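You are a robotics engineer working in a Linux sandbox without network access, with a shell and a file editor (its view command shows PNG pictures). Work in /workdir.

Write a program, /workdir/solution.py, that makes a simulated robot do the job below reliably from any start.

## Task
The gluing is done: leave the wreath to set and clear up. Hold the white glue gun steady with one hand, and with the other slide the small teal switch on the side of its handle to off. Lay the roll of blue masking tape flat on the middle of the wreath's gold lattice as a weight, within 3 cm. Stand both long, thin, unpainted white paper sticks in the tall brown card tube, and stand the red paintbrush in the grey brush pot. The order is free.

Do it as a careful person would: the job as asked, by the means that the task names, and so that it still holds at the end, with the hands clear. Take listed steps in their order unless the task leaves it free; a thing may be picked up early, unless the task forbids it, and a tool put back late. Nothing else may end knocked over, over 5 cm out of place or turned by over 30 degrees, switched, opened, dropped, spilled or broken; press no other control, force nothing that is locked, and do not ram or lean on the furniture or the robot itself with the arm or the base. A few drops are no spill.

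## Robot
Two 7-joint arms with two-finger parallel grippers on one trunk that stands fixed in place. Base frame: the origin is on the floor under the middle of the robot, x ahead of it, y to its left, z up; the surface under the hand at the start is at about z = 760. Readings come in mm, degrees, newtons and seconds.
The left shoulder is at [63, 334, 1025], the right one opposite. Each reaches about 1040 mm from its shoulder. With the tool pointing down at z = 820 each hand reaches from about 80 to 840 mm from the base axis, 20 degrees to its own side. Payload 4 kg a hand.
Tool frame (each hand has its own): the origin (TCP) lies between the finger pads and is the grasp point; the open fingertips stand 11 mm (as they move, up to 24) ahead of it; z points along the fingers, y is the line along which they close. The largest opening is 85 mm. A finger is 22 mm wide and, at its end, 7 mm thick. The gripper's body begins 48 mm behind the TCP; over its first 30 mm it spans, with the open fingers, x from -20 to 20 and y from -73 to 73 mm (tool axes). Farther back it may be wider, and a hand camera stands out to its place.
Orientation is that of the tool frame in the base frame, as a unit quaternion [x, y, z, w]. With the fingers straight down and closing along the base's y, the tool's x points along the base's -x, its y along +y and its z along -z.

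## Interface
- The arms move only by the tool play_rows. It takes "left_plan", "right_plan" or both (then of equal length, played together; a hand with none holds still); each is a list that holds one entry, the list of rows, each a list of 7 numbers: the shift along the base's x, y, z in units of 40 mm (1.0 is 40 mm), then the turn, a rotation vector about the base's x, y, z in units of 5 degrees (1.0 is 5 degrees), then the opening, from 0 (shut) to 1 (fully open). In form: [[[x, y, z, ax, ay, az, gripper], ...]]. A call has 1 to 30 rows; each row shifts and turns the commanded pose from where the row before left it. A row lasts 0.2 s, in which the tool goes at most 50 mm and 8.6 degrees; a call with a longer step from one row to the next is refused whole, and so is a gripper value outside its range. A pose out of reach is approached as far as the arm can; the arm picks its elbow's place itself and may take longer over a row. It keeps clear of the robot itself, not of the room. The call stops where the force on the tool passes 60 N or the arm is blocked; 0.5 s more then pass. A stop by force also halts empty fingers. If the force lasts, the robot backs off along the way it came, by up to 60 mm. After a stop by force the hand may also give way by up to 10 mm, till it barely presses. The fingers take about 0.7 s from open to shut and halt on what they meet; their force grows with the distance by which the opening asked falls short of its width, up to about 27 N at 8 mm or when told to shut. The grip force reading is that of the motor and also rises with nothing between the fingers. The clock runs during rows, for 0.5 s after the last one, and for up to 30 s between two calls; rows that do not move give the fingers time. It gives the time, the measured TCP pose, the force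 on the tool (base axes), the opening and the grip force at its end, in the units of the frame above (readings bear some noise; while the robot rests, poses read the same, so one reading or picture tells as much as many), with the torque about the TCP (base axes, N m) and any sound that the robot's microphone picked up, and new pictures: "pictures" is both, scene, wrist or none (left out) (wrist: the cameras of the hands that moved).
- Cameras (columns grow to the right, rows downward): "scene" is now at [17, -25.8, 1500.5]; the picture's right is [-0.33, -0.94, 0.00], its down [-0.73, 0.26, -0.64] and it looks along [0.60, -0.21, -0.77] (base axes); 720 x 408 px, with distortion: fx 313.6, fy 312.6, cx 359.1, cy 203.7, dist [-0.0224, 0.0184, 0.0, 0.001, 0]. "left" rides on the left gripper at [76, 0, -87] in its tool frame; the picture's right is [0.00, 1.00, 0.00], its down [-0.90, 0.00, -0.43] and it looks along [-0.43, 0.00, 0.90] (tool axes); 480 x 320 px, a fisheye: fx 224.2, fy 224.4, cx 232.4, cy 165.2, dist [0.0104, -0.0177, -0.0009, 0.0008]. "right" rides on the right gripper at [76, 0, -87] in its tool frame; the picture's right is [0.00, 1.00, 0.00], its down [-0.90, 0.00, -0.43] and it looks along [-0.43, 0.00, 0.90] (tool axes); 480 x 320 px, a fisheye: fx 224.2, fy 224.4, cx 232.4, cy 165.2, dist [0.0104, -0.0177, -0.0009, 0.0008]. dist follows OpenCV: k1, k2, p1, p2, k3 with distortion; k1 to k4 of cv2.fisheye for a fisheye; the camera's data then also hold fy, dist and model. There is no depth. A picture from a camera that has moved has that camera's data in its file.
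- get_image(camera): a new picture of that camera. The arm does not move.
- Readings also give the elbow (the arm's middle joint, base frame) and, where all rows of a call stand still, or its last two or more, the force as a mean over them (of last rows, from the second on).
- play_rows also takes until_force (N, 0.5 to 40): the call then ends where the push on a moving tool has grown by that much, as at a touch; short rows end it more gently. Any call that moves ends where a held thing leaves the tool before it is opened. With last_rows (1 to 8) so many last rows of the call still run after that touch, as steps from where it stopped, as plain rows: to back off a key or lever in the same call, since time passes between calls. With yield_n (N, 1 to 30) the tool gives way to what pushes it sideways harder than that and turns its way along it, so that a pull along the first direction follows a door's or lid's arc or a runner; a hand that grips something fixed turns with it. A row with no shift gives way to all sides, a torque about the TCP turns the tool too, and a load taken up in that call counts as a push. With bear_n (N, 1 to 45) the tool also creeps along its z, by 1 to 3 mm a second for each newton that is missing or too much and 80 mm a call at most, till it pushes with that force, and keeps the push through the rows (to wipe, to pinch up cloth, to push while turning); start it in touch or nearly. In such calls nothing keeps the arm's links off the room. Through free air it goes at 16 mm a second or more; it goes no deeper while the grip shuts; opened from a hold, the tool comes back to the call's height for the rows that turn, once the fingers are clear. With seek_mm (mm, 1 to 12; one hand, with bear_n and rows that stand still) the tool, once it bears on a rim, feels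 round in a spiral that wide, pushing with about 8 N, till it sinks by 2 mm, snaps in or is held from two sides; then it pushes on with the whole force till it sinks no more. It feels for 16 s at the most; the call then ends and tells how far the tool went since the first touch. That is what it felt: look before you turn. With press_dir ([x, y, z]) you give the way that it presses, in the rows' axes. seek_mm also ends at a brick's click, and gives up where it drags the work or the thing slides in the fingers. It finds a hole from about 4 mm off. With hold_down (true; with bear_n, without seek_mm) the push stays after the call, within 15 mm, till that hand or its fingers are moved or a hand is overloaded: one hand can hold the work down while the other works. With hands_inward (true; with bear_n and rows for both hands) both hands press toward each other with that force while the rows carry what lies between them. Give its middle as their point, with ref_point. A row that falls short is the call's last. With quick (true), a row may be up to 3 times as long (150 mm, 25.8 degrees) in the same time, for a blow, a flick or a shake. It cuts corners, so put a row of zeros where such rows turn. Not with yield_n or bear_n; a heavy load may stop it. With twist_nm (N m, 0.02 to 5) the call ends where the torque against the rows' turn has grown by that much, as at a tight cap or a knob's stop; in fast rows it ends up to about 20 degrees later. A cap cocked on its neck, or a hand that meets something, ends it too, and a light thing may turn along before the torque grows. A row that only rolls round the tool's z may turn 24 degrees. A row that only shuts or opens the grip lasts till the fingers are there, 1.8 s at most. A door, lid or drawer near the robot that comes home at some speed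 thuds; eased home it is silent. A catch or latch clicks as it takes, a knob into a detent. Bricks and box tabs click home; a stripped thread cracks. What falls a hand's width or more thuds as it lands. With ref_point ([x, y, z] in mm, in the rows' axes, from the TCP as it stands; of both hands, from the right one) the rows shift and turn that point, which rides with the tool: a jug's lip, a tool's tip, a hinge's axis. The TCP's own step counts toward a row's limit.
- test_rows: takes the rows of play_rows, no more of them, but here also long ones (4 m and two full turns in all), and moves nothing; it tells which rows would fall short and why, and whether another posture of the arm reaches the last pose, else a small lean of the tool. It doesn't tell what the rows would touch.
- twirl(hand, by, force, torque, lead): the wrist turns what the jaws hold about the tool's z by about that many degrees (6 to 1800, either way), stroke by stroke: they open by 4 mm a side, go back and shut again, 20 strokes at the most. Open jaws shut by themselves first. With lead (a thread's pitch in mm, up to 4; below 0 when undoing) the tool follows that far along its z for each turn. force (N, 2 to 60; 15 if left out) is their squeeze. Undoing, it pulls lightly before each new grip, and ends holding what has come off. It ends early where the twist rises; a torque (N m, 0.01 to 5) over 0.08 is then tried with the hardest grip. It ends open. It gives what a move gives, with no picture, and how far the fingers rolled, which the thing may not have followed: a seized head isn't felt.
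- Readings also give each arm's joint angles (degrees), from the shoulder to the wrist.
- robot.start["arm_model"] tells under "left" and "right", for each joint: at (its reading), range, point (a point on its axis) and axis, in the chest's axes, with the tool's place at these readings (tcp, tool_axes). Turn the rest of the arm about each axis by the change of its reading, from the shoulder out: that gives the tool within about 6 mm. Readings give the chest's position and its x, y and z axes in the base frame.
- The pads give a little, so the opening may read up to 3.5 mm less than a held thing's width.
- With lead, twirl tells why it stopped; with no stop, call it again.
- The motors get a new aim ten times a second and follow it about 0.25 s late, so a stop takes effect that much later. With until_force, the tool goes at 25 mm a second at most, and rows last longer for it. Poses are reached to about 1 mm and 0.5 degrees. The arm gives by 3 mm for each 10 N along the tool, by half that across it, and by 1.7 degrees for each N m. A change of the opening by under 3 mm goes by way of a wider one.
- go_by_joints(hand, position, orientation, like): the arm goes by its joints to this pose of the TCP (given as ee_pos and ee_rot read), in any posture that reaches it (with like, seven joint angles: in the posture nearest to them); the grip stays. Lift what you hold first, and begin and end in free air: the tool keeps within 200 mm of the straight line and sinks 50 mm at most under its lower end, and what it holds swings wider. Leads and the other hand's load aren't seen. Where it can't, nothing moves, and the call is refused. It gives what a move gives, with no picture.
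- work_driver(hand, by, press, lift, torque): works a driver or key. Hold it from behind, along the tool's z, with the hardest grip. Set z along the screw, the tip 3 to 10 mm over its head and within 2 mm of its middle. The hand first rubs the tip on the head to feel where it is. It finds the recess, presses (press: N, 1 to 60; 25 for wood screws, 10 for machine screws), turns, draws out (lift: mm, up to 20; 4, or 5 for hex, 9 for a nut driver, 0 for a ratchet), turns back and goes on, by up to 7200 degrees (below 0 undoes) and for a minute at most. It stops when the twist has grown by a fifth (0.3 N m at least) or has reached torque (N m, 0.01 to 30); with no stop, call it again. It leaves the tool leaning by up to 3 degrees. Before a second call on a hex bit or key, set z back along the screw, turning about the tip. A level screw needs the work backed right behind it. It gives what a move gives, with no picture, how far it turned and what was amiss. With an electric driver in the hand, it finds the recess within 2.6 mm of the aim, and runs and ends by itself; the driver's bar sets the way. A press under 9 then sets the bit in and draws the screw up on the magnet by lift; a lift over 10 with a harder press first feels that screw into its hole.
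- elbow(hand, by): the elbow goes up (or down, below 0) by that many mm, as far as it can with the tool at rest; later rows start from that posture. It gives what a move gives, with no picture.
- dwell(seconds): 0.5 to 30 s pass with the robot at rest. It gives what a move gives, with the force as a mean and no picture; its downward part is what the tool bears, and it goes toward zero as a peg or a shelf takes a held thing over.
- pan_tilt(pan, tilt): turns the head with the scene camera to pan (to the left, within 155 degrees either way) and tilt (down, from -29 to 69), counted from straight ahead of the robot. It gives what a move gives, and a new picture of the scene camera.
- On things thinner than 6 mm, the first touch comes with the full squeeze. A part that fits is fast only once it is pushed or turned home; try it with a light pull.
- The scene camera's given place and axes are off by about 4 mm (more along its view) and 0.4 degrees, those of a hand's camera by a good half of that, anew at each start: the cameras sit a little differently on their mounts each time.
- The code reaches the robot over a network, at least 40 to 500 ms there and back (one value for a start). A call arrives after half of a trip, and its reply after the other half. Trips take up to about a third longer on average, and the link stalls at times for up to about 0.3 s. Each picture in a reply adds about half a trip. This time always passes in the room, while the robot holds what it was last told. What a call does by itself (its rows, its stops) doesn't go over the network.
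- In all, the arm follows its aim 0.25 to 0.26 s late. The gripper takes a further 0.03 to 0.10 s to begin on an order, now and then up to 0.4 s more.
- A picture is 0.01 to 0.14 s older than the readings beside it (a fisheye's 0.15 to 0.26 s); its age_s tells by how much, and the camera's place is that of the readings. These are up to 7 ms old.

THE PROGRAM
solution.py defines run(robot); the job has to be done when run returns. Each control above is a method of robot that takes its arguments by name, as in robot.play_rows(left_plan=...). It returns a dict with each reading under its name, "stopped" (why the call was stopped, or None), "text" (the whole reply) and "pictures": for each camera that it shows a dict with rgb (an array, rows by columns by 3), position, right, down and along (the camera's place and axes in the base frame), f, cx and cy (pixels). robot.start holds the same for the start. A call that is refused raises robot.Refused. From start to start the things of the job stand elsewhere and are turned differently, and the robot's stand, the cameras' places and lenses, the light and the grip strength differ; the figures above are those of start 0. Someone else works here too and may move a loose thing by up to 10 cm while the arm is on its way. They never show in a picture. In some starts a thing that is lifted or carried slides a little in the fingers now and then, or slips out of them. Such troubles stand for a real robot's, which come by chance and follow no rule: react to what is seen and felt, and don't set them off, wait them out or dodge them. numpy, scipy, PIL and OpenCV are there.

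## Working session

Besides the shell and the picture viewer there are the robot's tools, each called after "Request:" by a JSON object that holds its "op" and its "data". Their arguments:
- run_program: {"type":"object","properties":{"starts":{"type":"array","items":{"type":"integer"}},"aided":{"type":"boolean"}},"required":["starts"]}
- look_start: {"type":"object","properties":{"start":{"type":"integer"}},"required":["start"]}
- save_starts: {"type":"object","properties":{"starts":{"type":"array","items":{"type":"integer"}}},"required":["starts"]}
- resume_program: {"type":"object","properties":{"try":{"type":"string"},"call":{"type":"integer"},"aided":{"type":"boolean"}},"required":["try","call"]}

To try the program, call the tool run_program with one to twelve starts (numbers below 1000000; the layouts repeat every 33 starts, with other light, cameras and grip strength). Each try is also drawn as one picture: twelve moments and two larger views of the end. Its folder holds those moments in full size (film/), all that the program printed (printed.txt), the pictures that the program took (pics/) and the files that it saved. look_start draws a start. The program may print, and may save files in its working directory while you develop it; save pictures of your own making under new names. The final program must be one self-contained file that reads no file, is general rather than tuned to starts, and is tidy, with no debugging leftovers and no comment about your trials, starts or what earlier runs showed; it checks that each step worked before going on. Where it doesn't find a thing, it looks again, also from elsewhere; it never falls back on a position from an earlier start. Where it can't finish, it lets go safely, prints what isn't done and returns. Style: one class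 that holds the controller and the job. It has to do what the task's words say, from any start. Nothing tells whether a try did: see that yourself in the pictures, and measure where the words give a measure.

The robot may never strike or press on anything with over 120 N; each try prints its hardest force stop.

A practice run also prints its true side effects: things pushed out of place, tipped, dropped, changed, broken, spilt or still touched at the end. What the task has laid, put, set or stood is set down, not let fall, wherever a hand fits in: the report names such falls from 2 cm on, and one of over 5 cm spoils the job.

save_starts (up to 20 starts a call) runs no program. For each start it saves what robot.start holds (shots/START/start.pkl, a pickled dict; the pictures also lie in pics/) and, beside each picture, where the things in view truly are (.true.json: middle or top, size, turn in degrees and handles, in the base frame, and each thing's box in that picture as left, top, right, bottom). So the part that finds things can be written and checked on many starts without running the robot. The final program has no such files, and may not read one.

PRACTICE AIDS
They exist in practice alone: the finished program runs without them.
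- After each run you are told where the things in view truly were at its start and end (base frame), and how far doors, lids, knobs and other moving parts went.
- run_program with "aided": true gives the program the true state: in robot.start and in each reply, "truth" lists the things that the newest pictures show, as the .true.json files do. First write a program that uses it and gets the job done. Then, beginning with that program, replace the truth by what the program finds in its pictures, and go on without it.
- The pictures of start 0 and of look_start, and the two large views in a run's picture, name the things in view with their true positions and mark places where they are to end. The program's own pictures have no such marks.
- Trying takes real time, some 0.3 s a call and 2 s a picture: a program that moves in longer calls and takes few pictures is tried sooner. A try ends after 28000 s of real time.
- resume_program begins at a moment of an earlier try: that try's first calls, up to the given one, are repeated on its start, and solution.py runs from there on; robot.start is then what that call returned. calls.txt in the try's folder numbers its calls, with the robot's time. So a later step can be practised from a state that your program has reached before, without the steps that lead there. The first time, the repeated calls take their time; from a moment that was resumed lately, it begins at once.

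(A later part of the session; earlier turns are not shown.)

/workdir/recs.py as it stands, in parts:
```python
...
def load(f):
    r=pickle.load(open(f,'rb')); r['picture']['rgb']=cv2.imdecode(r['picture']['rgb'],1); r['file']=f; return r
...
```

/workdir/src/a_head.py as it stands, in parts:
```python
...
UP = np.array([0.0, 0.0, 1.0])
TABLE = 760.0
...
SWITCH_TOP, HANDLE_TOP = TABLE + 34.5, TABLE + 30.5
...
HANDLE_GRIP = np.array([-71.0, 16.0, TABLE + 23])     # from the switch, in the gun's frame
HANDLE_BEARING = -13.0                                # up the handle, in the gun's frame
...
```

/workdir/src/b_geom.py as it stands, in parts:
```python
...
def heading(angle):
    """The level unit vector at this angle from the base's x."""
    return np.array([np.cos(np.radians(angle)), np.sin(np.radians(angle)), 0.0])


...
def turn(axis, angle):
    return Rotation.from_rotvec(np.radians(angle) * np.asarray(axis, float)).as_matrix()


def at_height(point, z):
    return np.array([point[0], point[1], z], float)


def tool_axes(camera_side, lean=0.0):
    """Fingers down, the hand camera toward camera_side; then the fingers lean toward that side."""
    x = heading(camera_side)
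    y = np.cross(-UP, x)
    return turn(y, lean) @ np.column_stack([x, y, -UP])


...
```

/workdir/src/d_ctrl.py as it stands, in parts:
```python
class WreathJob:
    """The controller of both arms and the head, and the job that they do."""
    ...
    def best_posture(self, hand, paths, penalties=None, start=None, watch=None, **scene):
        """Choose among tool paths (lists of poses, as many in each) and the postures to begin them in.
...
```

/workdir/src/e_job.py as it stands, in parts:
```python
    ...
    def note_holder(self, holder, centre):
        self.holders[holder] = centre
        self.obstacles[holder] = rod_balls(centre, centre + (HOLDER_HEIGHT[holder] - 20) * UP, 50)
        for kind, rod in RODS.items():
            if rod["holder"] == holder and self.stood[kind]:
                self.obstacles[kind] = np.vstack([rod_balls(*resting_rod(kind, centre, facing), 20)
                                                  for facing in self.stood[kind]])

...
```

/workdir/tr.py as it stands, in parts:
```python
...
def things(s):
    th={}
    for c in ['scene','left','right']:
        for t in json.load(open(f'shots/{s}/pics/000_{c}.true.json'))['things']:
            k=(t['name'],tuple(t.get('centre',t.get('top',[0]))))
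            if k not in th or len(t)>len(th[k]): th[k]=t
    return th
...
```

```bash
cd /workdir && cat src/e_job.py
```

```text
    # ------------------------------------------------------------ looking

    def views(self):
        """Pictures of the table: the overview first, then from other sides and from the hands."""
        yield self.overview
        for y in (-380.0, 380.0, 0.0):
            yield self.head_photo(np.array([520.0, y, TABLE]))
        for hand, y in (("right", -330.0), ("right", -60.0), ("left", 60.0), ("left", 330.0)):
            self.reach(hand, [[(np.array([500.0, y, z]), tool_axes(side, lean))]
                              for z in (1100.0, 1250.0) for side, lean in ((0, 25), (180, 0))], [0, 0, 2, 2])
            picture = self.photo(hand)
            self.rest()
            yield picture

    def look_for(self, name, finder):
        for picture in self.views():
            found = finder(picture)
            if found is not None:
                return found
        raise RuntimeError(f"the {name} isn't to be seen")

    def survey(self):
        """Look at the whole table with the hands out of the way, and note where the tall things stand."""
        self.rest()
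        self.overview = self.head_photo(np.array([560.0, 0.0, TABLE]))
        for holder in HOLDER_HEIGHT:
            self.note_holder(holder, self.look_for(holder, lambda picture: find_holder(picture, holder)))
        self.floor = TABLE + 25

    def note_holder(self, holder, centre):
        self.holders[holder] = centre
        self.obstacles[holder] = rod_balls(centre, centre + (HOLDER_HEIGHT[holder] - 20) * UP, 50)
        for kind, rod in RODS.items():
            if rod["holder"] == holder and self.stood[kind]:
                self.obstacles[kind] = np.vstack([rod_balls(*resting_rod(kind, centre, facing), 20)
                                                  for facing in self.stood[kind]])

    def close_look(self, hand, name, finder, *hints):
        for _ in range(2):
            found = finder(self.photo(hand), *hints)
            if found is not None:
                return found
        raise RuntimeError(f"the {name} isn't where it was")

    # ------------------------------------------------------------ the glue gun

    def switch_off(self):
        self.survey()
        gun = self.hold_gun(self.look_for("glue gun", find_gun))
        self.slide_switch(gun)
        self.let_go()

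    def hold_gun(self, gun):
        """Grip the end of the gun's handle with the left hand, leaning away from the switch."""
        def approach(gun, flip, lean):
            grip = at_height(gun["switch"], 0) + turn(UP, gun["angle"]) @ HANDLE_GRIP
            axes = tool_axes(gun["angle"] + HANDLE_BEARING + 180 * flip, -lean if flip else lean)
            return [(grip - back * axes[:, 2], axes) for back in (110, 50, 0)]

        ways = [(flip, lean) for flip in (0, 1) for lean in (42, 35, 28)]
        self.grip("left", 60)
        way = ways[self.reach("left", [approach(gun, *way) for way in ways],
                              [3 * flip + (42 - lean) / 12 for flip, lean in ways], floor=TABLE - 10)]
        for stage in (1, 2):
            seen = self.close_look("left", "glue gun", find_gun, gun)
            if np.linalg.norm(seen["switch"] - gun["switch"]) > 30 or abs(seen["angle"] - gun["angle"]) > 15:
                raise RuntimeError("the glue gun has been moved")
            gun = seen
            self.glide("left", approach(gun, *way)[stage], **({"until_force": 5} if stage == 2 else {}))
        if not 28 < self.grip("left", 0) < 46:
            raise RuntimeError("the left hand missed the gun's handle")
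        return gun

    def slide_switch(self, gun):
        """Push the switch away from the nozzle with the lower edge of the right hand's shut fingertips."""
        def edge_at(gun, axes, along, back=0):
            spot = at_height(gun["switch"], SWITCH_TOP + 6) + along * heading(gun["angle"] + 90)
            return spot - axes @ [-FINGER_WIDTH / 2, 0, FINGERTIP + back], axes

        self.grip("right", 0)
        ways = [(skew, tool_axes(gun["angle"] + 90 - skew, lean)) for skew in (0, 8, 15, 22) for lean in (45, 52, 60)]
        paths = [[edge_at(gun, axes, -10, 65), edge_at(gun, axes, -10), edge_at(gun, axes, 8)] for _, axes in ways]
        axes = ways[self.reach("right", paths, [skew / 15 for skew, _ in ways], floor=TABLE)][1]
        for stroke in (17, 20, 23, None):
            gun = self.close_look("right", "glue gun", find_gun, gun)
            if gun["slid"] > SWITCH_TRAVEL - 2:
                return
            if stroke is None:
                raise RuntimeError("the switch doesn't go to off")
            self.glide("right", edge_at(gun, axes, -10), speed=80)
            if self.touch("right", [0, 0, -16], speed=8):
                self.play("right", 1.3 * UP)
                self.touch("right", stroke * heading(gun["angle"] + 90), force=5, speed=10)
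            self.play("right", -4 * heading(gun["angle"] + 90) + 5 * UP)
            self.glide("right", edge_at(gun, axes, -10, 65))

    # ------------------------------------------------------------ the tape

    def tape_paths(self, hand, centre, lean, side):
        """Ways down to the roll at this place, from the directions that the arm may take."""
        facing = bearing(centre - self.arms[hand]["point"][1])
        poses = [tape_pinch(centre, facing + skew, lean, side) for skew in range(-40, 41, 10)]
        return [[shifted(pose, rise * UP) for rise in (95, 45, 0)] for pose in poses]

    def weight_lattice(self):
        for _ in range(3):
            self.survey()
            tape, middle = self.look_for("tape", find_tape), self.look_for("wreath", find_wreath)
            if np.linalg.norm(tape - middle) < 16:
                return
            hand, lean, side = self.plan_tape(tape, middle)
            tape = self.take_tape(hand, tape, lean, side)
            self.lay_tape(hand, middle, lean, side)
        raise RuntimeError("the tape doesn't come to lie on the middle")

    def plan_tape(self, tape, middle):
        plans = []
        for hand in HANDS:
            scene = {"floor": TABLE - 25, "carried": np.vstack([HAND_BALLS, finger_balls(55)])}
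            for lean in (25, 33, 40, 46, 52):
                for side in (1, -1):
                    take = self.best_posture(hand, self.tape_paths(hand, tape, lean, side), **scene)
                    lay = take and self.best_posture(hand, self.tape_paths(hand, middle, lean, side), start=take[2], **scene)
                    if lay:
                        plans.append((take[0] + lay[0] + lean / 20, hand, lean, side))
        if not plans:
            raise RuntimeError("the tape is out of reach")
        return min(plans)[1:]

    def take_tape(self, hand, tape, lean, side):
        self.grip(hand, 55)
        for _ in range(4):
            self.reach(hand, self.tape_paths(hand, tape, lean, side), floor=TABLE - 25)
            aim, tape = tape, self.close_look(hand, "tape", find_tape, tape)
            if np.linalg.norm(tape - aim) > 30:
                continue
            pose = tape_pinch(tape, bearing(self.pose(hand)[1][:, 0]), lean, side)
            self.glide(hand, shifted(pose, 35 * UP))
            blocked = self.move(hand, pose, until_force=3)
            aim, tape = tape, self.close_look(hand, "tape", find_tape, tape)
            if not blocked and np.linalg.norm(tape - aim) < 8:
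                break
            self.glide(hand, shifted(pose, 95 * UP))
        else:
            raise RuntimeError("the fingers don't get round the tape's wall")
        if not 12 < self.grip(hand, 0) < 32:
            raise RuntimeError("the fingers missed the tape")
        ring = np.array([tape + 12 * UP + 42 * heading(angle) for angle in range(0, 360, 45)])
        self.lift(hand, np.column_stack([(ring - pose[0]) @ pose[1], np.full(len(ring), 22)]))

    def lay_tape(self, hand, middle, lean, side):
        self.reach(hand, self.tape_paths(hand, middle, lean, side), floor=TABLE - 25)
        self.check_load(hand)
        middle = self.close_look(hand, "wreath", find_wreath, middle)
        pose = tape_pinch(middle, bearing(self.pose(hand)[1][:, 0]), lean, side)
        self.glide(hand, shifted(pose, 30 * UP), speed=80)
        if not self.touch(hand, -42 * UP, force=2.5):
            raise RuntimeError("the tape met no lattice")
        self.note("held tape")
        self.release(hand, 50)
        self.glide(hand, shifted(pose, 95 * UP), speed=100)

    # ------------------------------------------------------------ the brush and the sticks

    def stand_brush(self):
        self.survey()
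        self.stand_rod("brush", [self.look_for("brush", find_brush)])

    def stand_stick(self):
        self.survey()
        sticks = self.look_for("stick", find_sticks)
        self.stand_rod("stick", [ends for stick in sticks for ends in (stick, stick[::-1])])

    def stand_rod(self, kind, choices):
        """Take one of these rods, each given by its foot and its top, and stand it in its holder."""
        hand, rod = self.plan_rod(kind, choices)
        self.take_rod(hand, kind, rod)
        self.set_rod(hand, kind)

    def stand_paths(self, kind, hold):
        """The ways into the holder for a rod held so, as (facing, path), and what the head should see."""
        holder = RODS[kind]["holder"]
        centre, depth = self.holders[holder], HOLDER_HEIGHT[holder]
        facings = [facing for facing in range(-180, 180, 15) if abs(heading(facing - bearing(centre))[1]) > 0.5
                   and all(heading(facing - other)[0] > 0.3 for other in self.stood[kind])]
        watch = np.array([centre + rise * UP for rise in (10, depth / 2, depth, depth + 40, depth + hold[0] / 2)])
        return facings, [stand_path(kind, centre, facing, hold, self.stood[kind]) for facing in facings], watch

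    def plan_rod(self, kind, choices):
        plans = []
        empty = np.vstack([HAND_BALLS, finger_balls(30)])
        _, paths, watch = self.stand_paths(kind, (RODS[kind]["held"], 0.0))
        for hand in HANDS:
            for index, rod in enumerate(choices):
                path = pick_path(kind, rod)
                take = self.best_posture(hand, [path], floor=TABLE - 25, carried=empty)
                put = take and self.best_posture(hand, paths, start=take[2], watch=watch, floor=TABLE, carried=empty,
                                                 ignore=[RODS[kind]["holder"]])
                if put:
                    plans.append((take[0] + put[0], hand, index))
        if not plans:
            raise RuntimeError(f"the {kind} is out of reach")
        _, hand, index = min(plans)
        return hand, choices[index]

    def take_rod(self, hand, kind, rod):
        spec = RODS[kind]
        self.grip(hand, 30)
        for _ in range(4):
            self.reach(hand, [pick_path(kind, rod)], floor=TABLE - 25)
            aim, rod = rod, self.close_look(hand, kind, follow_rod, kind, rod)
            if np.linalg.norm(rod - aim, axis=1).max() > 40:
                continue
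            hover, _, pose = pick_path(kind, rod)
            self.glide(hand, shifted(pose, 22 * UP))
            self.touch(hand, -30 * UP)
            self.play(hand, 1.2 * UP)
            aim, rod = rod, self.close_look(hand, kind, follow_rod, kind, rod)
            offset = (pick_path(kind, rod)[-1][0] - self.pose(hand)[0]) @ pose[1]
            if np.all(np.abs(offset) < [15, 7, 3.5]):
                break
            self.glide(hand, hover)
        else:
            raise RuntimeError(f"the fingers don't get round the {kind}")
        if not 2 < self.grip(hand, 0) < 2 * spec["radius"] + 3:
            raise RuntimeError(f"the fingers missed the {kind}")
        ends = [np.array([x, 0, ROD_DEPTH]) for x in (-spec["held"], spec["length"] - spec["held"])]
        self.lift(hand, rod_balls(*ends, 12))

    def set_rod(self, hand, kind):
        spec = RODS[kind]
        holder = spec["holder"]
        hold = (spec["held"], 0.0)
        facings, paths, watch = self.stand_paths(kind, hold)
        empty = np.vstack([HAND_BALLS, finger_balls(30)])
        facing = facings[self.reach(hand, paths, watch=watch, floor=TABLE, carried=empty, ignore=[holder])]
        self.check_load(hand)
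        self.note("held " + kind, hand)
        picture = self.head_photo(watch[3])
        self.note("hover " + kind, picture=picture)
        self.note_holder(holder, find_holder(picture, holder))
        path = stand_path(kind, self.holders[holder], facing, hold, self.stood[kind])
        self.glide(hand, path[0])
        self.glide(hand, path[2], speed=100)
        self.glide(hand, path[3], speed=60)
        if not self.touch(hand, -45 * UP):
            raise RuntimeError(f"the {kind} met no bottom")
        self.note("down " + kind, "scene")
        self.release(hand, 24)
        self.glide(hand, path[-1], speed=80)
        self.opening[hand] = 70
        self.glide(hand, (path[-1][0] - 40 * heading(facing), tool_axes(facing, 55)), speed=80)
        self.note("stood " + kind, hand)
        self.note("stood " + kind, "scene")
        self.stood[kind].append(facing)
        self.note_holder(holder, self.holders[holder])

    # ------------------------------------------------------------ holding and letting go

    def lift(self, hand, load):
        self.load[hand], self.taken_at[hand] = load, self.pose(hand)
        self.glide(hand, shifted(self.taken_at[hand], 115 * UP), speed=100)
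        self.check_load(hand)
        self.note("lifted", hand)

    def check_load(self, hand):
        if self.width(hand) < 1.5:
            raise RuntimeError(f"the {hand} hand has lost what it held")

    def release(self, hand, opening):
        self.grip(hand, opening)
        self.load[hand] = NO_BALLS

    def let_go(self):
        """Set down what a hand still carries, where it came from, and draw both hands clear."""
        for hand in reversed(HANDS):
            if hand in self.resting:
                continue
            if len(self.load[hand]) and self.width(hand) > 1.5:
                pose = self.taken_at[hand]
                self.play(hand, 100 * UP)
                self.reach(hand, [[shifted(pose, rise * UP) for rise in (115, 50)]], floor=TABLE - 25)
                self.glide(hand, shifted(pose, 35 * UP))
                self.touch(hand, -40 * UP)
            if self.opening[hand] == 0 and self.width(hand) > 1.5:
                self.grip(hand, self.width(hand) + 22)
            self.load[hand] = NO_BALLS
            position, axes = self.pose(hand)
            if position[2] < TABLE + 110:
                self.play(hand, 40 * UP, speed=80)
                self.play(hand, 20 * UP - 65 * axes[:, 2])

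    # ------------------------------------------------------------ the job

    def attempt(self, step):
        """Do a step, beginning it anew where it goes wrong; tells whether it is done."""
        for _ in range(5):
            try:
                step()
                return True
            except (RuntimeError, self.robot.Refused) as trouble:
                print(f"{step.__name__}: {trouble}")
                self.note("trouble", "scene")
                self.let_go()
        return False

    def run(self):
        steps = [(self.switch_off, "the glue gun isn't switched off"),
                 (self.weight_lattice, "the tape isn't on the middle of the lattice"),
                 (self.stand_brush, "the brush isn't in the pot"),
                 (self.stand_stick, "a stick isn't in the tube"),
                 (self.stand_stick, "a stick isn't in the tube")]
        undone = [lack for step, lack in steps if not self.attempt(step)]
        self.survey()
        print("Not done: " + "; ".join(undone) if undone else "All done.")
```

```bash
cd /workdir && cat dev.py aided.py mk.sh recs.py mont.py cam0.py tr.py
```

```text
import pickle, time as _time
class Dev(WreathJob):
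    verbose = True
    ncall = 0
    def call(self, control, **a):
        r = WreathJob.call(self, control, **a)
        self.ncall += 1
        Dev.me = self
        self.watch_truth(r)
        hand = a.get('hand') or ('left' if 'left_plan' in a else 'right' if 'right_plan' in a else None)
        if hand and self.verbose:
            extra = {k: v for k, v in a.items() if k not in ('hand', 'left_plan', 'right_plan', 'position', 'orientation', 'like')}
            s = f"#{self.ncall} t={r['time']} {control[:4]} {hand[0]} {r[hand+'_ee_pos']} F{r[hand+'_force']} w{r[hand+'_gripper_width']} g{r[hand+'_grasp_force']} {extra or ''}"
            if 'like' in a: s += f" dq={np.abs(self.joints(hand)-a['like']).max():.1f} dp={np.linalg.norm(self.pose(hand)[0]-a['position']):.1f} J{np.round(self.joints(hand)).astype(int).tolist()}" + (f" LIKE{np.round(a['like']).astype(int).tolist()}" if np.abs(self.joints(hand)-a['like']).max()>10 else '')
            if r['stopped']: s += ' touch' if 'as much as was asked' in r['stopped'] else ' STOP ' + str(r['stopped'])
            snd = [l for l in r['text'].split('\n') if 'sound' in l or 'heard' in l]
            print(s, *snd)
        return r
    def true(self, name):
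        return [t for t in self.state.get('truth', []) if t['name'] == name]
    nshot = 0
    def record(self, what, picture):
        self.nshot += 1
        p = dict(picture); p['rgb'] = cv2.imencode('.png', picture['rgb'])[1]
        pickle.dump(dict(what=what, picture=p, truth=self.state.get('truth'), call=self.ncall,
                         poses={h: self.pose(h) for h in HANDS}, joints={h: self.joints(h) for h in HANDS}, widths={h: self.width(h) for h in HANDS}),
                    open('rec_%03d_%s.pkl' % (self.nshot, what.replace(' ', '_')), 'wb'))

    known = {}
    def watch_truth(self, r):
        if not r.get('pictures') or 'truth' not in r: return
        for t in r['truth']:
            if t['name'] in ('glue gun', 'glue gun switch', 'masking tape', 'lattice', 'tall card tube', 'brush pot'):
                c = np.array(t.get('centre', t.get('top'))); o = self.known.get(t['name'])
                if o and t['name'] != 'masking tape' and np.linalg.norm(c - o.get('centre', o.get('top'))) > 8: print('  !! moved', t['name'], o.get('centre', o.get('top')), c)
                self.known[t['name']] = t
    def note(self, what, camera=None, picture=None):
        if picture is None:
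            picture = self.photo(camera or [h for h in HANDS if h not in self.resting][0])
        self.record(what, picture)
        hs = [h for h in HANDS if h not in self.resting]
        if not hs: return
        p, A = self.pose(hs[-1])
        for t in self.state.get('truth', []):
            if t['name'] in ('masking tape', 'art brush', 'unpainted paper stick') and np.linalg.norm(t['centre'] - p) < 260 and (t['centre'][2] > 775 or what == 'trouble'):
                print('  >>', what, t['name'][-5:], t['centre'], t['yaw'], t['tilt'], t['foot_top_z'], 'in tool', (A.T @ (t['centre'] - p)).round(1))

def _ends(t):
    d = heading(t['yaw']) * t['size'][0] / 2
    return np.array([np.array(t['centre']) - d, np.array(t['centre']) + d])
def _rec(what, picture):
    Dev.me.record(what, picture); return Dev.me.known
def find_gun(picture, near=None):
    K = _rec('gun', picture); t = K['glue gun']; a = t['yaw'] + 90
    return dict(switch=at_height(np.array(t['centre']) + turn(UP, a) @ [15.5, 47.7, 0], SWITCH_TOP), angle=a, slid=7 - K.get('glue gun switch', {}).get('now', 7))
def find_holder(picture, holder, near=None):
    return at_height(Dev.me.known[{'tube': 'tall card tube', 'pot': 'brush pot'}[holder]]['centre'], TABLE) if holder == 'pot' or _rec('survey', picture) else None
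def find_tape(picture, near=None):
    return np.array(_rec('tape', picture)['masking tape']['centre']) - [0, 0, 12]
def find_wreath(picture, near=None):
    return np.array(_rec('wreath', picture)['lattice']['top'])
def find_brush(picture):
    c = [t for t in Dev.me.true('art brush') if abs(t['centre'][0] - Dev.me.known['glue gun']['centre'][0] - 70) > 8 or abs(t['centre'][1] - Dev.me.known['glue gun']['centre'][1] - 237) > 8]
    return _ends(c[0]) if c else None
def find_sticks(picture):
    return [_ends(t) for t in Dev.me.true('unpainted paper stick') if t['centre'][2] < 800] or None
def follow_rod(picture, kind, near):
    _rec(kind, picture)
    if kind == 'brush': return find_brush(picture)
    c = find_sticks(picture)
    return c and min(c + [e[::-1] for e in c], key=lambda e: np.linalg.norm(e - near))
def run(robot):
    Dev(robot).run()
#!/bin/bash
cd /workdir; cat $(ls src/[a-y]*_*.py | LC_ALL=C sort) dev.py $1 > solution.py; python3 -m py_compile solution.py
import pickle,glob,cv2,numpy as np
def load(f):
    r=pickle.load(open(f,'rb')); r['picture']['rgb']=cv2.imdecode(r['picture']['rgb'],1); r['file']=f; return r
def recs(pat): return [load(f) for f in sorted(glob.glob(pat))]
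def bgr(r): return r['picture']['rgb'][...,::-1].copy()
import sys,cv2,numpy as np
def mont(files,out,cols=2,scale=1.0,labels=None):
    ims=[cv2.imread(f) if isinstance(f,str) else f for f in files]
    ims=[cv2.resize(i,None,fx=scale,fy=scale,interpolation=cv2.INTER_CUBIC if scale>1 else cv2.INTER_AREA) for i in ims]
    h=max(i.shape[0] for i in ims); w=max(i.shape[1] for i in ims)
    rows=(len(ims)+cols-1)//cols
    M=np.zeros((rows*h,cols*w,3),np.uint8)
    for k,i in enumerate(ims):
        r,c=divmod(k,cols); M[r*h:r*h+i.shape[0],c*w:c*w+i.shape[1]]=i
        if labels: cv2.putText(M,str(labels[k]),(c*w+4,r*h+16),0,0.55,(0,0,255),2)
    cv2.imwrite(out,M)
if __name__=='__main__':
    mont(sys.argv[4:],sys.argv[1],int(sys.argv[2]),float(sys.argv[3]))
import numpy as np, cv2, pickle, json
def project(p, X):
    X=np.asarray(X,float); d=X-p['position']
    x,y,z=d@p['right'],d@p['down'],d@p['along']
    k=p['dist']
    if p['model']=='fisheye':
        r=np.hypot(x,y)+1e-9; th=np.arctan2(r,z); t2=th*th
        s=th*(1+t2*(k[0]+t2*(k[1]+t2*(k[2]+t2*k[3]))))/r
        u,v=x*s,y*s
    else:
        x,y=x/z,y/z; r2=x*x+y*y; s=1+r2*(k[0]+r2*(k[1]+r2*k[4]))
        u=x*s+2*k[2]*x*y+k[3]*(r2+2*x*x); v=y*s+k[2]*(r2+2*y*y)+2*k[3]*x*y
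    return np.stack([p['f']*u+p['cx'],p['fy']*v+p['cy']],-1)
def ray(p,uv):
    K=np.array([[p['f'],0,p['cx']],[0,p['fy'],p['cy']],[0,0,1]]); uv=np.array(uv,float).reshape(-1,1,2)
    n=(cv2.fisheye.undistortPoints if p['model']=='fisheye' else cv2.undistortPoints)(uv,K,np.array(p['dist'],float)).reshape(-1,2)
    return n[:,:1]*p['right']+n[:,1:]*p['down']+p['along']
def onz(p,uv,z):
    d=ray(p,uv); return p['position']+d*((z-p['position'][2])/d[:,2:])
def ortho(p,x0,x1,y0,y1,z,res):
    X,Y=np.meshgrid(np.arange(x1,x0,-res),np.arange(y1,y0,-res),indexing='ij')
    uv=project(p,np.stack([X,Y,np.full_like(X,z)],-1)).astype(np.float32)
    return cv2.remap(p['rgb'],uv[...,0],uv[...,1],cv2.INTER_CUBIC)
def load(png):
    p=json.load(open(png[:-4]+'.json'))
    for k in ('position','right','down','along','dist'): p[k]=np.array(p[k],float)
    p['rgb']=cv2.imread(png)[...,::-1].copy(); return p
import json,pickle,glob
def things(s):
    th={}
    for c in ['scene','left','right']:
        for t in json.load(open(f'shots/{s}/pics/000_{c}.true.json'))['things']:
            k=(t['name'],tuple(t.get('centre',t.get('top',[0]))))
            if k not in th or len(t)>len(th[k]): th[k]=t
    return th
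if __name__=='__main__':
  for s in range(33):
    th=things(s)
    o=[]
    for k in sorted(th):
        t=th[k]; o.append('%s(%d,%d|%s)'%(k[0].split()[-1][:5],k[1][0],k[1][1],int(t.get('yaw',999))))
    print(s,' '.join(o))
  print(things(4))
  import collections
  d=collections.defaultdict(set)
  for s in range(33):
    for k,t in things(s).items(): d[k[0]].add((str(t.get('size')),str(t.get('foot_top_z')),t.get('tilt')))
  for k in d: print(k,d[k])
```

```bash
cd /workdir && cat runs/007_start1/printed.txt | head -40; ls runs/007_start0 | head -80; python3 tr.py | head -40
```

```text
#1 t=4.4 go_b r [496.4, -322.8, 1231.0] F[0.3, -0.1, -0.4] w85.1 g0.0  dq=1.7 dp=0.7 J[9, 12, 10, 60, -1, 99, 68]
#2 t=8.7 go_b r [420.0, -619.9, 1270.0] F[-0.1, -0.5, 0.3] w85.1 g0.0  dq=1.6 dp=0.1 J[-17, 9, 26, 59, -3, 93, -3]
#3 t=13.5 go_b l [439.1, 373.8, 1227.7] F[0.1, -0.8, 0.3] w85.1 g0.2  dq=1.5 dp=0.6 J[5, 4, 14, 70, -2, 97, 76]
#4 t=18.1 go_b l [420.5, 620.2, 1270.1] F[-0.3, 0.6, 0.0] w85.1 g0.0  dq=1.4 dp=0.5 J[-15, 9, 30, 59, -4, 93, -2]
#7 t=20.9 play l [420.6, 620.0, 1270.1] F[0.9, -0.6, -0.4] w60.5 g0.1 
switch_off: the left arm has no posture for its next step
#11 t=23.4 play l [420.6, 620.0, 1270.2] F[-0.5, -0.2, 0.5] w60.5 g0.0 
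switch_off: the left arm has no posture for its next step
#15 t=26.0 play l [420.6, 620.0, 1270.2] F[-0.7, 1.3, 0.7] w60.5 g0.0 
switch_off: the left arm has no posture for its next step
#19 t=28.7 play l [420.6, 620.0, 1270.2] F[-0.9, -0.1, -0.3] w60.5 g0.0 
switch_off: the left arm has no posture for its next step
#23 t=31.2 play l [420.6, 620.0, 1270.1] F[0.0, 0.1, -0.4] w60.5 g0.1 
switch_off: the left arm has no posture for its next step
#27 t=35.5 play l [420.3, 619.9, 1269.9] F[0.2, -0.1, -0.4] w55.1 g0.0 
#28 t=38.4 go_b l [752.4, 300.3, 1119.0] F[0.2, -0.6, 0.2] w55.1 g0.1  dq=1.2 dp=1.1 J[14, 35, 18, 52, -3, 67, -5]
#29 t=40.5 go_b l [696.2, -217.9, 885.6] F[0.1, 0.1, 0.2] w55.1 g0.0  dq=0.7 dp=0.8 J[45, 61, 8, 44, -3, 43, -8]
#32 t=43.6 play l [696.3, -217.1, 824.8] F[-0.9, 0.5, 0.8] w55.1 g0.1 
#33 t=45.6 play l [695.6, -219.4, 791.2] F[-0.7, 1.0, -0.4] w55.1 g0.2 {'until_force': 3}
#36 t=48.3 play l [695.7, -219.1, 792.0] F[0.5, 0.5, -0.2] w20.5 g32.5 
#37 t=50.2 play l [697.6, -219.5, 905.6] F[1.1, 0.4, -1.0] w20.5 g33.0 
  >> lifted  tape [678.0, -262.0, 887.0] 176.0 1 [874.0, 901.0] in tool [-4.3 45.8 20.2]
#40 t=54.1 go_b l [770.9, 103.8, 914.6] F[0.3, -0.2, -0.9] w20.5 g32.5  dq=1.8 dp=1.7 J[38, 50, 28, 66, -5, 39, -31]
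#43 t=57.6 play l [771.4, 106.6, 848.0] F[0.0, -0.2, -1.1] w20.5 g32.9 
#44 t=60.5 play l [771.4, 106.8, 821.2] F[-0.2, -0.4, 0.7] w20.5 g32.4 {'until_force': 2.5} touch
  >> held tape  tape [785.0, 63.0, 803.0] -141.0 1 [789.0, 816.0] in tool [-4.1 45.9 19.5]
#47 t=63.3 play l [770.3, 107.3, 821.3] F[-0.8, 0.2, -1.6] w50.4 g0.0 
#48 t=65.0 play l [771.5, 105.6, 914.3] F[0.3, 0.2, 0.4] w50.4 g0.0 
#49 t=67.2 go_b l [691.3, 440.0, 1113.0] F[0.1, -0.1, 0.6] w50.4 g0.1  dq=0.6 dp=0.7 J[10, 30, 27, 63, -4, 65, -17]
#50 t=69.3 go_b l [419.4, 620.8, 1269.9] F[-0.4, 0.4, -0.3] w50.4 g0.1  dq=1.0 dp=1.0 J[-16, 9, 29, 59, -4, 92, -2]
#55 t=73.7 play r [419.9, -620.1, 1270.1] F[0.3, 0.4, -0.3] w30.3 g0.1 
#56 t=77.7 go_b r [546.7, -139.7, 903.8] F[0.1, -0.4, 0.4] w30.3 g0.0  dq=0.3 dp=0.4 J[14, 37, -12, 82, 8, 62, 59]
#59 t=80.4 play r [546.0, -138.8, 804.9] F[0.7, -0.6, 0.4] w30.3 g0.0 
#60 t=82.8 play r [546.9, -138.4, 783.5] F[-0.8, -0.2, 0.5] w30.3 g0.0 {'until_force': 2.0} touch
#61 t=83.6 play r [546.9, -138.6, 784.5] F[0.1, -0.4, 0.2] w30.3 g0.0 
#64 t=86.1 play r [547.0, -138.6, 784.4] F[-0.6, 0.6, 0.7] w9.3 g33.0 
#65 t=87.9 play r [547.0, -140.4, 900.2] F[0.6, -0.2, -0.9] w9.3 g33.1 
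  >> lifted brush [545.0, -179.0, 880.0] 88.0 1 [875.0, 885.0] in tool [-38.7   0.   19.8]
#68 t=92.5 go_b r [566.6, 188.5, 1031.2] F[0.6, -0.7, 0.2] w9.3 g32.8  dq=2.2 dp=1.0 J[22, 47, -14, 60, -41, 59, 92]
#69 t=95.5 go_b r [407.9, 386.5, 1052.5] F[0.4, -0.2, 0.6] w9.3 g33.2  dq=2.6 dp=0.7 J[38, 68, -11, 47, -86, 75, 116]
calls.txt
film
film.png
pics
printed.txt
rec_001_survey.pkl
rec_002_gun.pkl
rec_003_gun.pkl
rec_004_gun.pkl
rec_005_gun.pkl
rec_006_gun.pkl
rec_007_survey.pkl
rec_008_tape.pkl
rec_009_wreath.pkl
rec_010_tape.pkl
rec_011_tape.pkl
rec_012_tape.pkl
rec_013_tape.pkl
rec_014_lifted.pkl
rec_015_wreath.pkl
rec_016_held_tape.pkl
rec_017_survey.pkl
rec_018_tape.pkl
rec_019_wreath.pkl
rec_020_survey.pkl
rec_021_brush.pkl
rec_022_brush.pkl
rec_023_lifted.pkl
rec_024_held_brush.pkl
rec_025_hover_brush.pkl
rec_026_down_brush.pkl
rec_027_stood_brush.pkl
rec_028_stood_brush.pkl
rec_029_survey.pkl
rec_030_stick.pkl
rec_031_stick.pkl
rec_032_lifted.pkl
rec_033_held_stick.pkl
rec_034_hover_stick.pkl
rec_035_survey.pkl
rec_036_down_stick.pkl
rec_037_stood_stick.pkl
rec_038_stood_stick.pkl
rec_039_survey.pkl
rec_040_stick.pkl
rec_041_stick.pkl
rec_042_lifted.pkl
rec_043_trouble.pkl
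rec_044_survey.pkl
rec_045_stick.pkl
rec_046_stick.pkl
rec_047_lifted.pkl
rec_048_held_stick.pkl
rec_049_hover_stick.pkl
rec_050_survey.pkl
rec_051_down_stick.pkl
rec_052_stood_stick.pkl
rec_053_stood_stick.pkl
rec_054_survey.pkl
solution.py
0 brush(573,-265|-54) pot(347,162|179) gun(628,236|-89) latti(834,-38|-90) tape(759,-330|86) tube(508,-456|-165) stick(418,-127|78) stick(480,-100|-90)
1 brush(545,-177|87) pot(398,404|115) gun(578,336|-89) latti(784,62|-90) tape(676,-259|175) tube(368,-278|107) stick(263,50|87) stick(405,137|104)
2 brush(593,87|-89) pot(442,505|169) gun(678,336|-89) latti(884,62|-90) tape(880,-294|166) tube(479,-391|61) stick(459,-60|-76) stick(530,0|-90)
3 brush(543,-107|101) pot(365,355|-50) gun(628,236|-89) latti(834,-38|-90) tape(875,-367|160) tube(562,-290|114) stick(391,-175|110) stick(480,-99|-90)
4 brush(537,-37|122) pot(307,275|69) gun(578,286|-89) trigg(585,303|999) latti(784,12|-90) tape(766,-358|79) tube(389,-520|62) stick(291,-174|96) stick(397,86|87)
5 brush(569,16|124) pot(334,392|-154) gun(628,286|-89) latti(834,12|-90) tape(608,-291|83) tube(411,-360|-39) stick(356,0|94) stick(480,-50|-90)
6 brush(583,-110|-80) pot(338,40|-105) gun(628,236|-89) latti(834,-38|-90) tape(605,-338|68) tube(448,-396|-27) stick(425,-110|96) stick(484,84|-96)
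7 brush(585,11|-120) pot(408,336|-127) gun(628,286|-89) latti(834,12|-90) tape(667,-288|-127) tube(353,-457|-135) stick(338,-70|81) stick(480,-50|-90)
8 brush(581,18|75) pot(439,479|153) gun(628,336|-89) latti(834,62|-90) tape(893,-272|63) tube(383,-452|119) stick(345,-51|-76) stick(505,-33|96)
9 brush(512,-174|-107) pot(377,281|-55) gun(578,236|-89) latti(784,-38|-90) tape(691,-335|154) tube(470,-509|-102) stick(314,-264|-97) stick(429,-84|98)
10 brush(534,-9|51) pot(353,501|-176) gun(578,336|-89) latti(784,62|-90) tape(681,-245|-31) tube(536,-180|73) stick(390,52|-95) stick(430,1|-90)
11 brush(546,24|110) pot(406,185|-130) gun(578,236|-89) latti(784,-38|-90) tape(771,-406|111) tube(391,-517|-133) stick(300,-194|-104) stick(430,-100|-90)
12 brush(451,-96|92) pot(343,309|-70) gun(628,286|-89) latti(834,12|-90) tape(762,-281|-175) tube(514,-501|-36) stick(399,-244|86) stick(558,-96|-113)
13 brush(576,50|126) pot(426,548|43) gun(628,336|-89) latti(834,62|-90) tape(730,-247|107) tube(344,-358|-30) stick(392,104|80) stick(480,1|-90)
14 brush(571,-9|-111) pot(440,263|130) gun(628,236|-89) latti(834,-38|-90) tape(616,-330|-127) tube(393,-523|19) stick(351,-145|81) stick(450,-91|-92)
15 brush(636,-81|66) pot(506,454|-3) gun(678,236|-89) latti(884,-38|-90) tape(751,-360|179) tube(456,-549|91) stick(408,-223|-95) stick(545,53|-85)
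16 brush(414,-125|82) pot(440,331|-112) gun(628,286|-89) latti(834,12|-90) tape(601,-288|-155) tube(553,-528|-113) stick(350,-58|-93) stick(500,-20|-89)
17 brush(538,15|127) pot(355,331|-19) gun(578,286|-89) trigg(585,303|999) latti(784,12|-90) tape(688,-287|-177) tube(435,-331|150) stick(300,-79|-91) stick(389,14|72)
18 brush(540,-7|-102) pot(466,383|1) gun(578,236|-89) latti(784,-38|-90) tape(757,-375|150) tube(337,-376|-124) stick(359,56|-94) stick(430,-99|-90)
19 brush(584,-58|51) pot(517,463|163) gun(628,286|-89) latti(834,12|-90) tape(747,-307|61) tube(410,-482|93) stick(337,-129|-86) stick(480,-50|-90)
20 brush(604,-58|-70) pot(431,331|9) gun(678,236|-89) latti(884,-38|-90) tape(817,-362|66) tube(389,-496|-35) stick(451,-58|-107) stick(530,-99|-90)
21 brush(639,-167|123) pot(461,418|140) gun(678,236|-89) latti(884,-38|-90) tape(861,-394|-64) tube(623,-586|103) stick(397,54|95) stick(530,-100|-90)
22 brush(581,-43|60) pot(495,507|-37) gun(628,336|-89) latti(834,62|-90) tape(665,-236|-109) tube(536,-403|151) stick(344,-8|92) stick(436,-57|83)
23 brush(524,-70|95) pot(416,482|167) gun(628,286|-89) latti(834,12|-90) tape(822,-336|-161) tube(361,-359|164) stick(366,-91|65) stick(480,-50|-90)
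24 brush(505,70|98) pot(432,355|-132) gun(628,286|-89) latti(834,12|-90) tape(723,-274|8) tube(558,-307|-163) stick(331,-48|84) stick(415,-66|-97)
25 brush(510,-50|-90) pot(327,314|102) gun(578,286|-89) trigg(585,303|999) latti(784,12|-90) tape(616,-271|4) tube(364,-325|162) stick(331,-2|-107) stick(459,-34|-92)
26 brush(318,30|-96) pot(348,350|-68) gun(578,286|-89) latti(784,12|-90) tape(865,-342|-130) tube(419,-431|26) stick(360,-50|-90) stick(445,-128|72)
27 brush(592,-61|-79) pot(349,358|138) gun(628,236|-89) latti(834,-38|-90) tape(820,-382|58) tube(409,-526|-41) stick(351,-147|-88) stick(446,-169|-77)
28 brush(567,40|89) pot(398,554|-58) gun(628,336|-89) latti(834,62|-90) tape(871,-282|-135) tube(463,-359|126) stick(350,-133|98) stick(480,0|-90)
29 brush(589,-177|89) pot(380,314|28) gun(628,286|-89) latti(834,12|-90) tape(680,-300|-90) tube(330,-362|-171) stick(356,14|-69) stick(494,-63|-83)
30 brush(486,18|94) pot(404,470|-34) gun(628,286|-89) latti(834,12|-90) tape(843,-342|105) tube(513,-397|157) stick(370,-91|92) stick(441,20|-92)
31 brush(537,65|-100) pot(425,399|-155) gun(628,286|-89) latti(834,12|-90) tape(868,-335|-66) tube(421,-346|-15) stick(392,73|83) stick(480,-50|-90)
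32 brush(500,-201|-83) pot(337,262|31) gun(578,286|-89) latti(784,12|-90) tape(805,-351|53) tube(365,-557|-139) stick(283,-136|101) stick(360,-50|-90)
{('glue gun', (578.0, 286.0, 779.0)): {'name': 'glue gun', 'centre': [578.0, 286.0, 779.0], 'size': [173.0, 32.0, 174.0], 'yaw': -89.0, 'tilt': 88, 'foot_top_z': [756.0, 801.0], 'handles': [[562.0, 343.0, 775.0]], 'box': [199, 159, 248, 207]}, ('masking tape', (766.0, -358.0, 772.0)): {'name': 'masking tape', 'centre': [766.0, -358.0, 772.0], 'size': [112.0, 112.0, 25.0], 'yaw': 79.0, 'tilt': 0, 'foot_top_z': [760.0, 785.0], 'box': [375, 91, 403, 116]}, ('lattice', (784.0, 12.0, 788.0)): {'name': 'lattice', 'top': [784.0, 12.0, 788.0], 'size': [300.0, 300.0], 'yaw': -90.0}, ('unpainted paper stick', (291.0, -174.0, 763.0)): {'name': 'unpainted paper stick', 'centre': [291.0, -174.0, 763.0], 'size': [408.0, 7.0, 6.0], 'yaw': 96.0, 'tilt': 0, 'foot_top_z': [760.0, 766.0], 'box': [320, 198, 441, 244]}, ('tall card tube', (389.0, -520.0, 870.0)): {'name': 'tall card tube', 'centre': [389.0, -520.0, 870.0], 'size': [80.0, 80.0, 220.0], 'yaw': 62.0, 'tilt': 0, 'foot_top_z': [760.0, 980.0], 'box': [457, 112, 515, 180]}, ('unpainted paper stick', (397.0, 86.0, 763.0)): {'name': 'unpainted paper stick', 'centre': [397.0, 86.0, 763.0], 'size': [408.0, 7.0, 6.0], 'yaw': 87.0, 'tilt': 0, 'foot_top_z': [760.0, 766.0], 'box': [227, 199, 357, 226]}, ('art brush', (537.0, -37.0, 765.0)): {'name': 'art brush', 'centre': [537.0, -37.0, 765.0], 'size': [225.0, 9.0, 10.0], 'yaw': 122.0, 'tilt': 0, 'foot_top_z': [760.0, 770.0], 'box': [297, 149, 345, 188]}, ('brush pot', (307.0, 275.0, 809.0)): {'name': 'brush pot', 'centre': [307.0, 275.0, 809.0], 'size': [80.0, 80.0, 98.0], 'yaw': 69.0, 'tilt': 0, 'foot_top_z': [760.0, 858.0], 'box': [203, 230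, 249, 269]}, ('glue gun trigger', (585.0, 303.0, 778.0)): {'name': 'glue gun trigger', 'centre': [585.0, 303.0, 778.0], 'handles': [[570.0, 301.0, 778.0]], 'moves': 'turns', 'axis': [0.03, -0.05, -1.0], 'pivot': [613.0, 294.0, 779.0], 'now': -0.0, 'shut_open': [0.0, 20.0], 'box': [215, 171, 224, 187]}}
glue gun {('[173.0, 32.0, 174.0]', '[756.0, 801.0]', 88)}
masking tape {('[112.0, 112.0, 25.0]', '[760.0, 785.0]', 0)}
lattice {('[300.0, 300.0]', 'None', None)}
unpainted paper stick {('[408.0, 7.0, 6.0]', '[760.0, 766.0]', 0)}
tall card tube {('[80.0, 80.0, 220.0]', '[760.0, 980.0]', 0)}
art brush {('[225.0, 9.0, 10.0]', '[760.0, 770.0]', 0)}
```

```bash
cd /workdir && grep -n -B12 -A12 "trouble\|stand_stick:" runs/007_start0/printed.txt | cut -c1-170 | head -70
```

```text
104-#151 t=224.3 play r [419.8, -620.4, 1269.8] F[-0.1, -0.2, 0.5] w30.4 g0.1 
105-#152 t=226.6 go_b r [589.6, -461.1, 1215.4] F[-0.3, 0.4, -1.0] w30.4 g0.1  dq=1.5 dp=0.5 J[-44, 26, -49, 52, 15, 88, 34]
106-#153 t=229.0 go_b r [668.1, -185.6, 1160.7] F[-0.7, 0.0, -0.1] w30.4 g0.1  dq=2.8 dp=0.8 J[-12, 34, -51, 54, 27, 78, 35]
107-#154 t=231.0 go_b r [479.8, 20.9, 903.5] F[-0.3, 0.1, -0.3] w30.4 g0.0  dq=2.1 dp=0.5 J[15, 48, -49, 76, 36, 72, 24]
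108-#157 t=233.6 play r [480.0, 20.7, 803.8] F[0.5, -0.2, 0.2] w30.4 g0.2 
109-#158 t=236.0 play r [481.0, 21.0, 783.5] F[0.5, -0.1, 0.2] w30.4 g0.1 {'until_force': 2.0} touch
110-#159 t=236.8 play r [479.8, 21.1, 784.7] F[-0.5, -0.3, -0.2] w30.4 g0.1 
111-#162 t=239.6 play r [480.2, 21.0, 785.3] F[0.5, 0.0, -0.3] w5.6 g24.7 
112-#163 t=241.5 play r [479.6, 22.0, 900.7] F[0.6, -0.1, 0.4] w5.6 g25.1 
113-  >> lifted stick [480.0, -99.0, 878.0] -90.0 1 [875.0, 881.0] in tool [-1.207e+02 -1.000e-01  2.260e+01]
114-  >> lifted brush [324.0, 180.0, 857.0] 139.0 54 [764.0, 951.0] in tool [ 158.8 -155.4   42.4]
115-#166 t=244.7 go_b r [501.0, -45.1, 960.5] F[2.5, -2.2, 0.9] w0.0 g20.5  dq=8.5 dp=34.3 J[-7, 46, -57, 78, 20, 69, 32] STOP stopped (right hand): the held thing left t
116:stand_stick: the right arm was stopped: stopped (right hand): the held thing left the tool; the commanded pose is now the measured one
117:  >> trouble stick [461.0, -140.0, 763.0] -99.0 3 [760.0, 766.0] in tool [-148.2   18.6  165.2]
118-#168 t=247.2 go_b r [651.2, -280.6, 1155.0] F[-0.2, -0.4, 1.0] w0.0 g19.7  dq=0.8 dp=1.1 J[-25, 31, -48, 59, 18, 77, 22]
119-#169 t=250.4 go_b r [420.2, -619.9, 1269.7] F[0.5, 0.5, -0.8] w0.0 g20.1  dq=4.2 dp=0.4 J[-54, 10, -23, 58, 8, 93, -11]
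120-#172 t=253.4 play r [420.1, -619.8, 1269.8] F[0.7, -0.3, 0.6] w30.0 g0.1 
121-#173 t=256.3 go_b r [644.5, -344.2, 1196.8] F[0.5, -0.5, 0.7] w30.0 g0.1  dq=1.1 dp=0.6 J[-25, 26, -47, 58, 29, 79, 1]
122-#174 t=259.3 go_b r [480.0, -21.0, 904.5] F[-0.1, 0.7, 0.5] w30.0 g0.1  dq=0.7 dp=0.7 J[8, 47, -52, 82, 38, 70, 16]
123-#177 t=262.0 play r [479.3, -19.3, 804.2] F[-0.2, -0.8, 1.2] w30.0 g0.1 
124-#178 t=264.4 play r [480.2, -20.0, 783.5] F[-0.7, -0.4, 1.5] w30.0 g0.0 {'until_force': 2.0} touch
125-#179 t=265.2 play r [480.0, -20.1, 784.5] F[-0.2, -0.2, -0.3] w30.0 g0.0 
126-#182 t=268.0 play r [480.0, -20.2, 784.5] F[0.6, 0.0, -0.4] w5.7 g24.2 
127-#183 t=270.5 play r [480.2, -20.2, 898.1] F[0.0, -0.5, 0.3] w5.7 g24.7 
128-  >> lifted stick [461.0, -141.0, 877.0] -99.0 5 [873.0, 880.0] in tool [-122.4    0.    21. ]
129-  >> lifted brush [324.0, 180.0, 857.0] 139.0 54 [764.0, 951.0] in tool [ 173.  -185.9   41.7]
```

```bash
cd /workdir && cat > plan_all.py <<'EOF'
import sys, pickle, time, numpy as np, glob
src=''.join(open(f).read() for f in sorted(glob.glob('src/[a-y]*_*.py')))
exec(src)
from tr import things
class R: pass
def ends(t):
    d = heading(t['yaw']) * t['size'][0] / 2
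    return np.array([np.array(t['centre']) - d, np.array(t['centre']) + d])
def setup(s):
    r=R(); r.start=pickle.load(open(f'shots/{s}/start.pkl','rb'))
    j=WreathJob(r); T=list(things(s).values())
    g=lambda n:[t for t in T if t['name']==n]
    j.state['left_joint angles']=[-15, 9, 30, 59, -4, 93, -2]; j.state['right_joint angles']=[-17, 9, 26, 59, -3, 93, -3]
    j.note_holder('tube',at_height(g('tall card tube')[0]['centre'],TABLE)); j.note_holder('pot',at_height(g('brush pot')[0]['centre'],TABLE))
    j.floor=TABLE+25
    return j,g
if __name__=='__main__':
  for s in range(33):
    j,g=setup(s); t=g('glue gun')[0]; a=t['yaw']+90
    gun=dict(switch=at_height(np.array(t['centre']) + turn(UP, a) @ [15.5, 47.7, 0], SWITCH_TOP), angle=a)
    def approach(gun, flip, lean, back=110):
        grip = at_height(gun["switch"], 0) + turn(UP, gun["angle"]) @ HANDLE_GRIP
        axes = tool_axes(gun["angle"] + HANDLE_BEARING + 180 * flip, -lean if flip else lean)
        return [(grip - back * axes[:, 2], axes) for back in (back, 50, 0)]
    j.opening['left']=60
    o=[]
    for flip in (0,1):
      for lean in (42,35,28,20,10,0):
        b=j.best_posture('left',[approach(gun,flip,lean)],floor=TABLE-10)
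        o.append('%5.1f'%b[0] if b else '  -  ')
    print(s,t['centre'][:2],g('brush pot')[0]['centre'][:2],' '.join(o))
EOF
python3 plan_all.py
```

```text
0 [628.0, 236.0] [347.0, 162.0]   -     5.9   4.7   3.9   3.3   3.0   -     5.9   4.9   4.2   3.9   3.8
1 [578.0, 336.0] [398.0, 404.0]   -     -     -     -     -     4.0   -     -     -     -     -     -  
2 [678.0, 336.0] [442.0, 505.0]   6.1   4.9   4.2   3.6   3.1   3.0   -     5.6   4.2   3.8   3.6   3.7
3 [628.0, 236.0] [365.0, 355.0]   -     6.5   5.0   4.0   3.3   3.0   -     -     5.2   4.3   3.9   3.8
4 [578.0, 286.0] [307.0, 275.0]   -     -     5.7   4.5   3.5   3.2   -     -     5.9   4.7   4.0   3.8
5 [628.0, 286.0] [334.0, 392.0]   -     6.0   4.8   3.9   3.3   3.0   -     6.2   4.8   4.1   3.8   3.7
6 [628.0, 236.0] [338.0, 40.0]   -     5.8   4.7   3.8   3.3   3.0   -     5.9   4.8   4.2   3.9   3.8
7 [628.0, 286.0] [408.0, 336.0]   -     -     6.4   4.0   3.4   3.1   -     -     -     -     4.3   3.8
8 [628.0, 336.0] [439.0, 479.0]   -     -     -     4.4   3.4   3.1   -     -     -     -     5.0   3.7
9 [578.0, 236.0] [377.0, 281.0]   -     -     -     -     3.6   3.2   -     -     -     -     -     4.0
10 [578.0, 336.0] [353.0, 501.0]   -     7.3   5.5   4.4   3.5   3.2   -     -     5.7   4.5   4.0   3.7
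11 [578.0, 236.0] [406.0, 185.0]   -     -     5.9   4.6   3.6   3.2   -     -     6.0   4.8   4.1   3.8
12 [628.0, 286.0] [343.0, 309.0]   -     5.9   4.8   3.9   3.3   3.0   -     6.1   4.8   4.1   3.8   3.7
13 [628.0, 336.0] [426.0, 548.0]   7.0   5.5   4.6   3.8   3.3   3.0   7.1   5.5   4.5   4.0   3.7   3.7
14 [628.0, 236.0] [440.0, 263.0]   -     -     -     -     3.6   3.1   -     -     -     -     -     4.0
15 [678.0, 236.0] [506.0, 454.0]   6.1   4.9   4.3   3.6   3.1   3.0   6.1   5.0   4.3   3.9   3.8   3.8
16 [628.0, 286.0] [440.0, 331.0]   -     -     -     -     4.9   3.1   -     -     -     -     -     5.5
17 [578.0, 286.0] [355.0, 331.0]   -     -     6.7   4.6   3.6   3.2   -     -     -     6.4   4.1   3.8
18 [578.0, 236.0] [466.0, 383.0]   -     -     -     -     -     4.5   -     -     -     -     -     4.6
19 [628.0, 286.0] [517.0, 463.0]   -     -     -     5.1   3.4   3.1   -     -     -     5.4   3.9   3.8
20 [678.0, 236.0] [431.0, 331.0]   -     7.2   4.5   3.7   3.2   3.0   -     -     -     4.0   3.8   3.8
21 [678.0, 236.0] [461.0, 418.0]   6.5   5.1   4.4   3.6   3.1   3.0   -     6.2   4.4   4.0   3.8   3.8
22 [628.0, 336.0] [495.0, 507.0]   -     -     5.8   3.9   3.4   3.1   -     -     5.7   4.1   3.8   3.7
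23 [628.0, 286.0] [416.0, 482.0]   -     6.0   4.8   3.9   3.3   3.0   -     6.1   4.9   4.2   3.8   3.8
24 [628.0, 286.0] [432.0, 355.0]   -     -     -     -     4.6   3.1   -     -     -     -     -     -  
25 [578.0, 286.0] [327.0, 314.0]   -     -     5.9   4.5   3.6   3.2   -     -     6.1   4.7   4.1   3.8
26 [578.0, 286.0] [348.0, 350.0]   -     -     6.9   4.6   3.6   3.2   -     -     -     -     4.1   3.8
27 [628.0, 236.0] [349.0, 358.0]   -     6.3   4.9   3.9   3.3   3.0   -     6.8   5.0   4.2   3.9   3.8
28 [628.0, 336.0] [398.0, 554.0]   6.9   5.4   4.6   3.8   3.3   3.0   7.1   5.4   4.5   4.0   3.7   3.7
29 [628.0, 286.0] [380.0, 314.0]   -     6.1   4.9   3.9   3.3   3.0   -     -     4.9   4.2   3.8   3.8
30 [628.0, 286.0] [404.0, 470.0]   -     6.0   4.8   3.9   3.3   3.0   -     6.5   4.9   4.2   3.8   3.8
31 [628.0, 286.0] [425.0, 399.0]   -     -     -     5.6   3.4   3.1   -     -     -     -     -     3.8
32 [578.0, 286.0] [337.0, 262.0]   -     -     5.7   4.5   3.5   3.2   -     -     5.9   4.7   4.0   3.8
```

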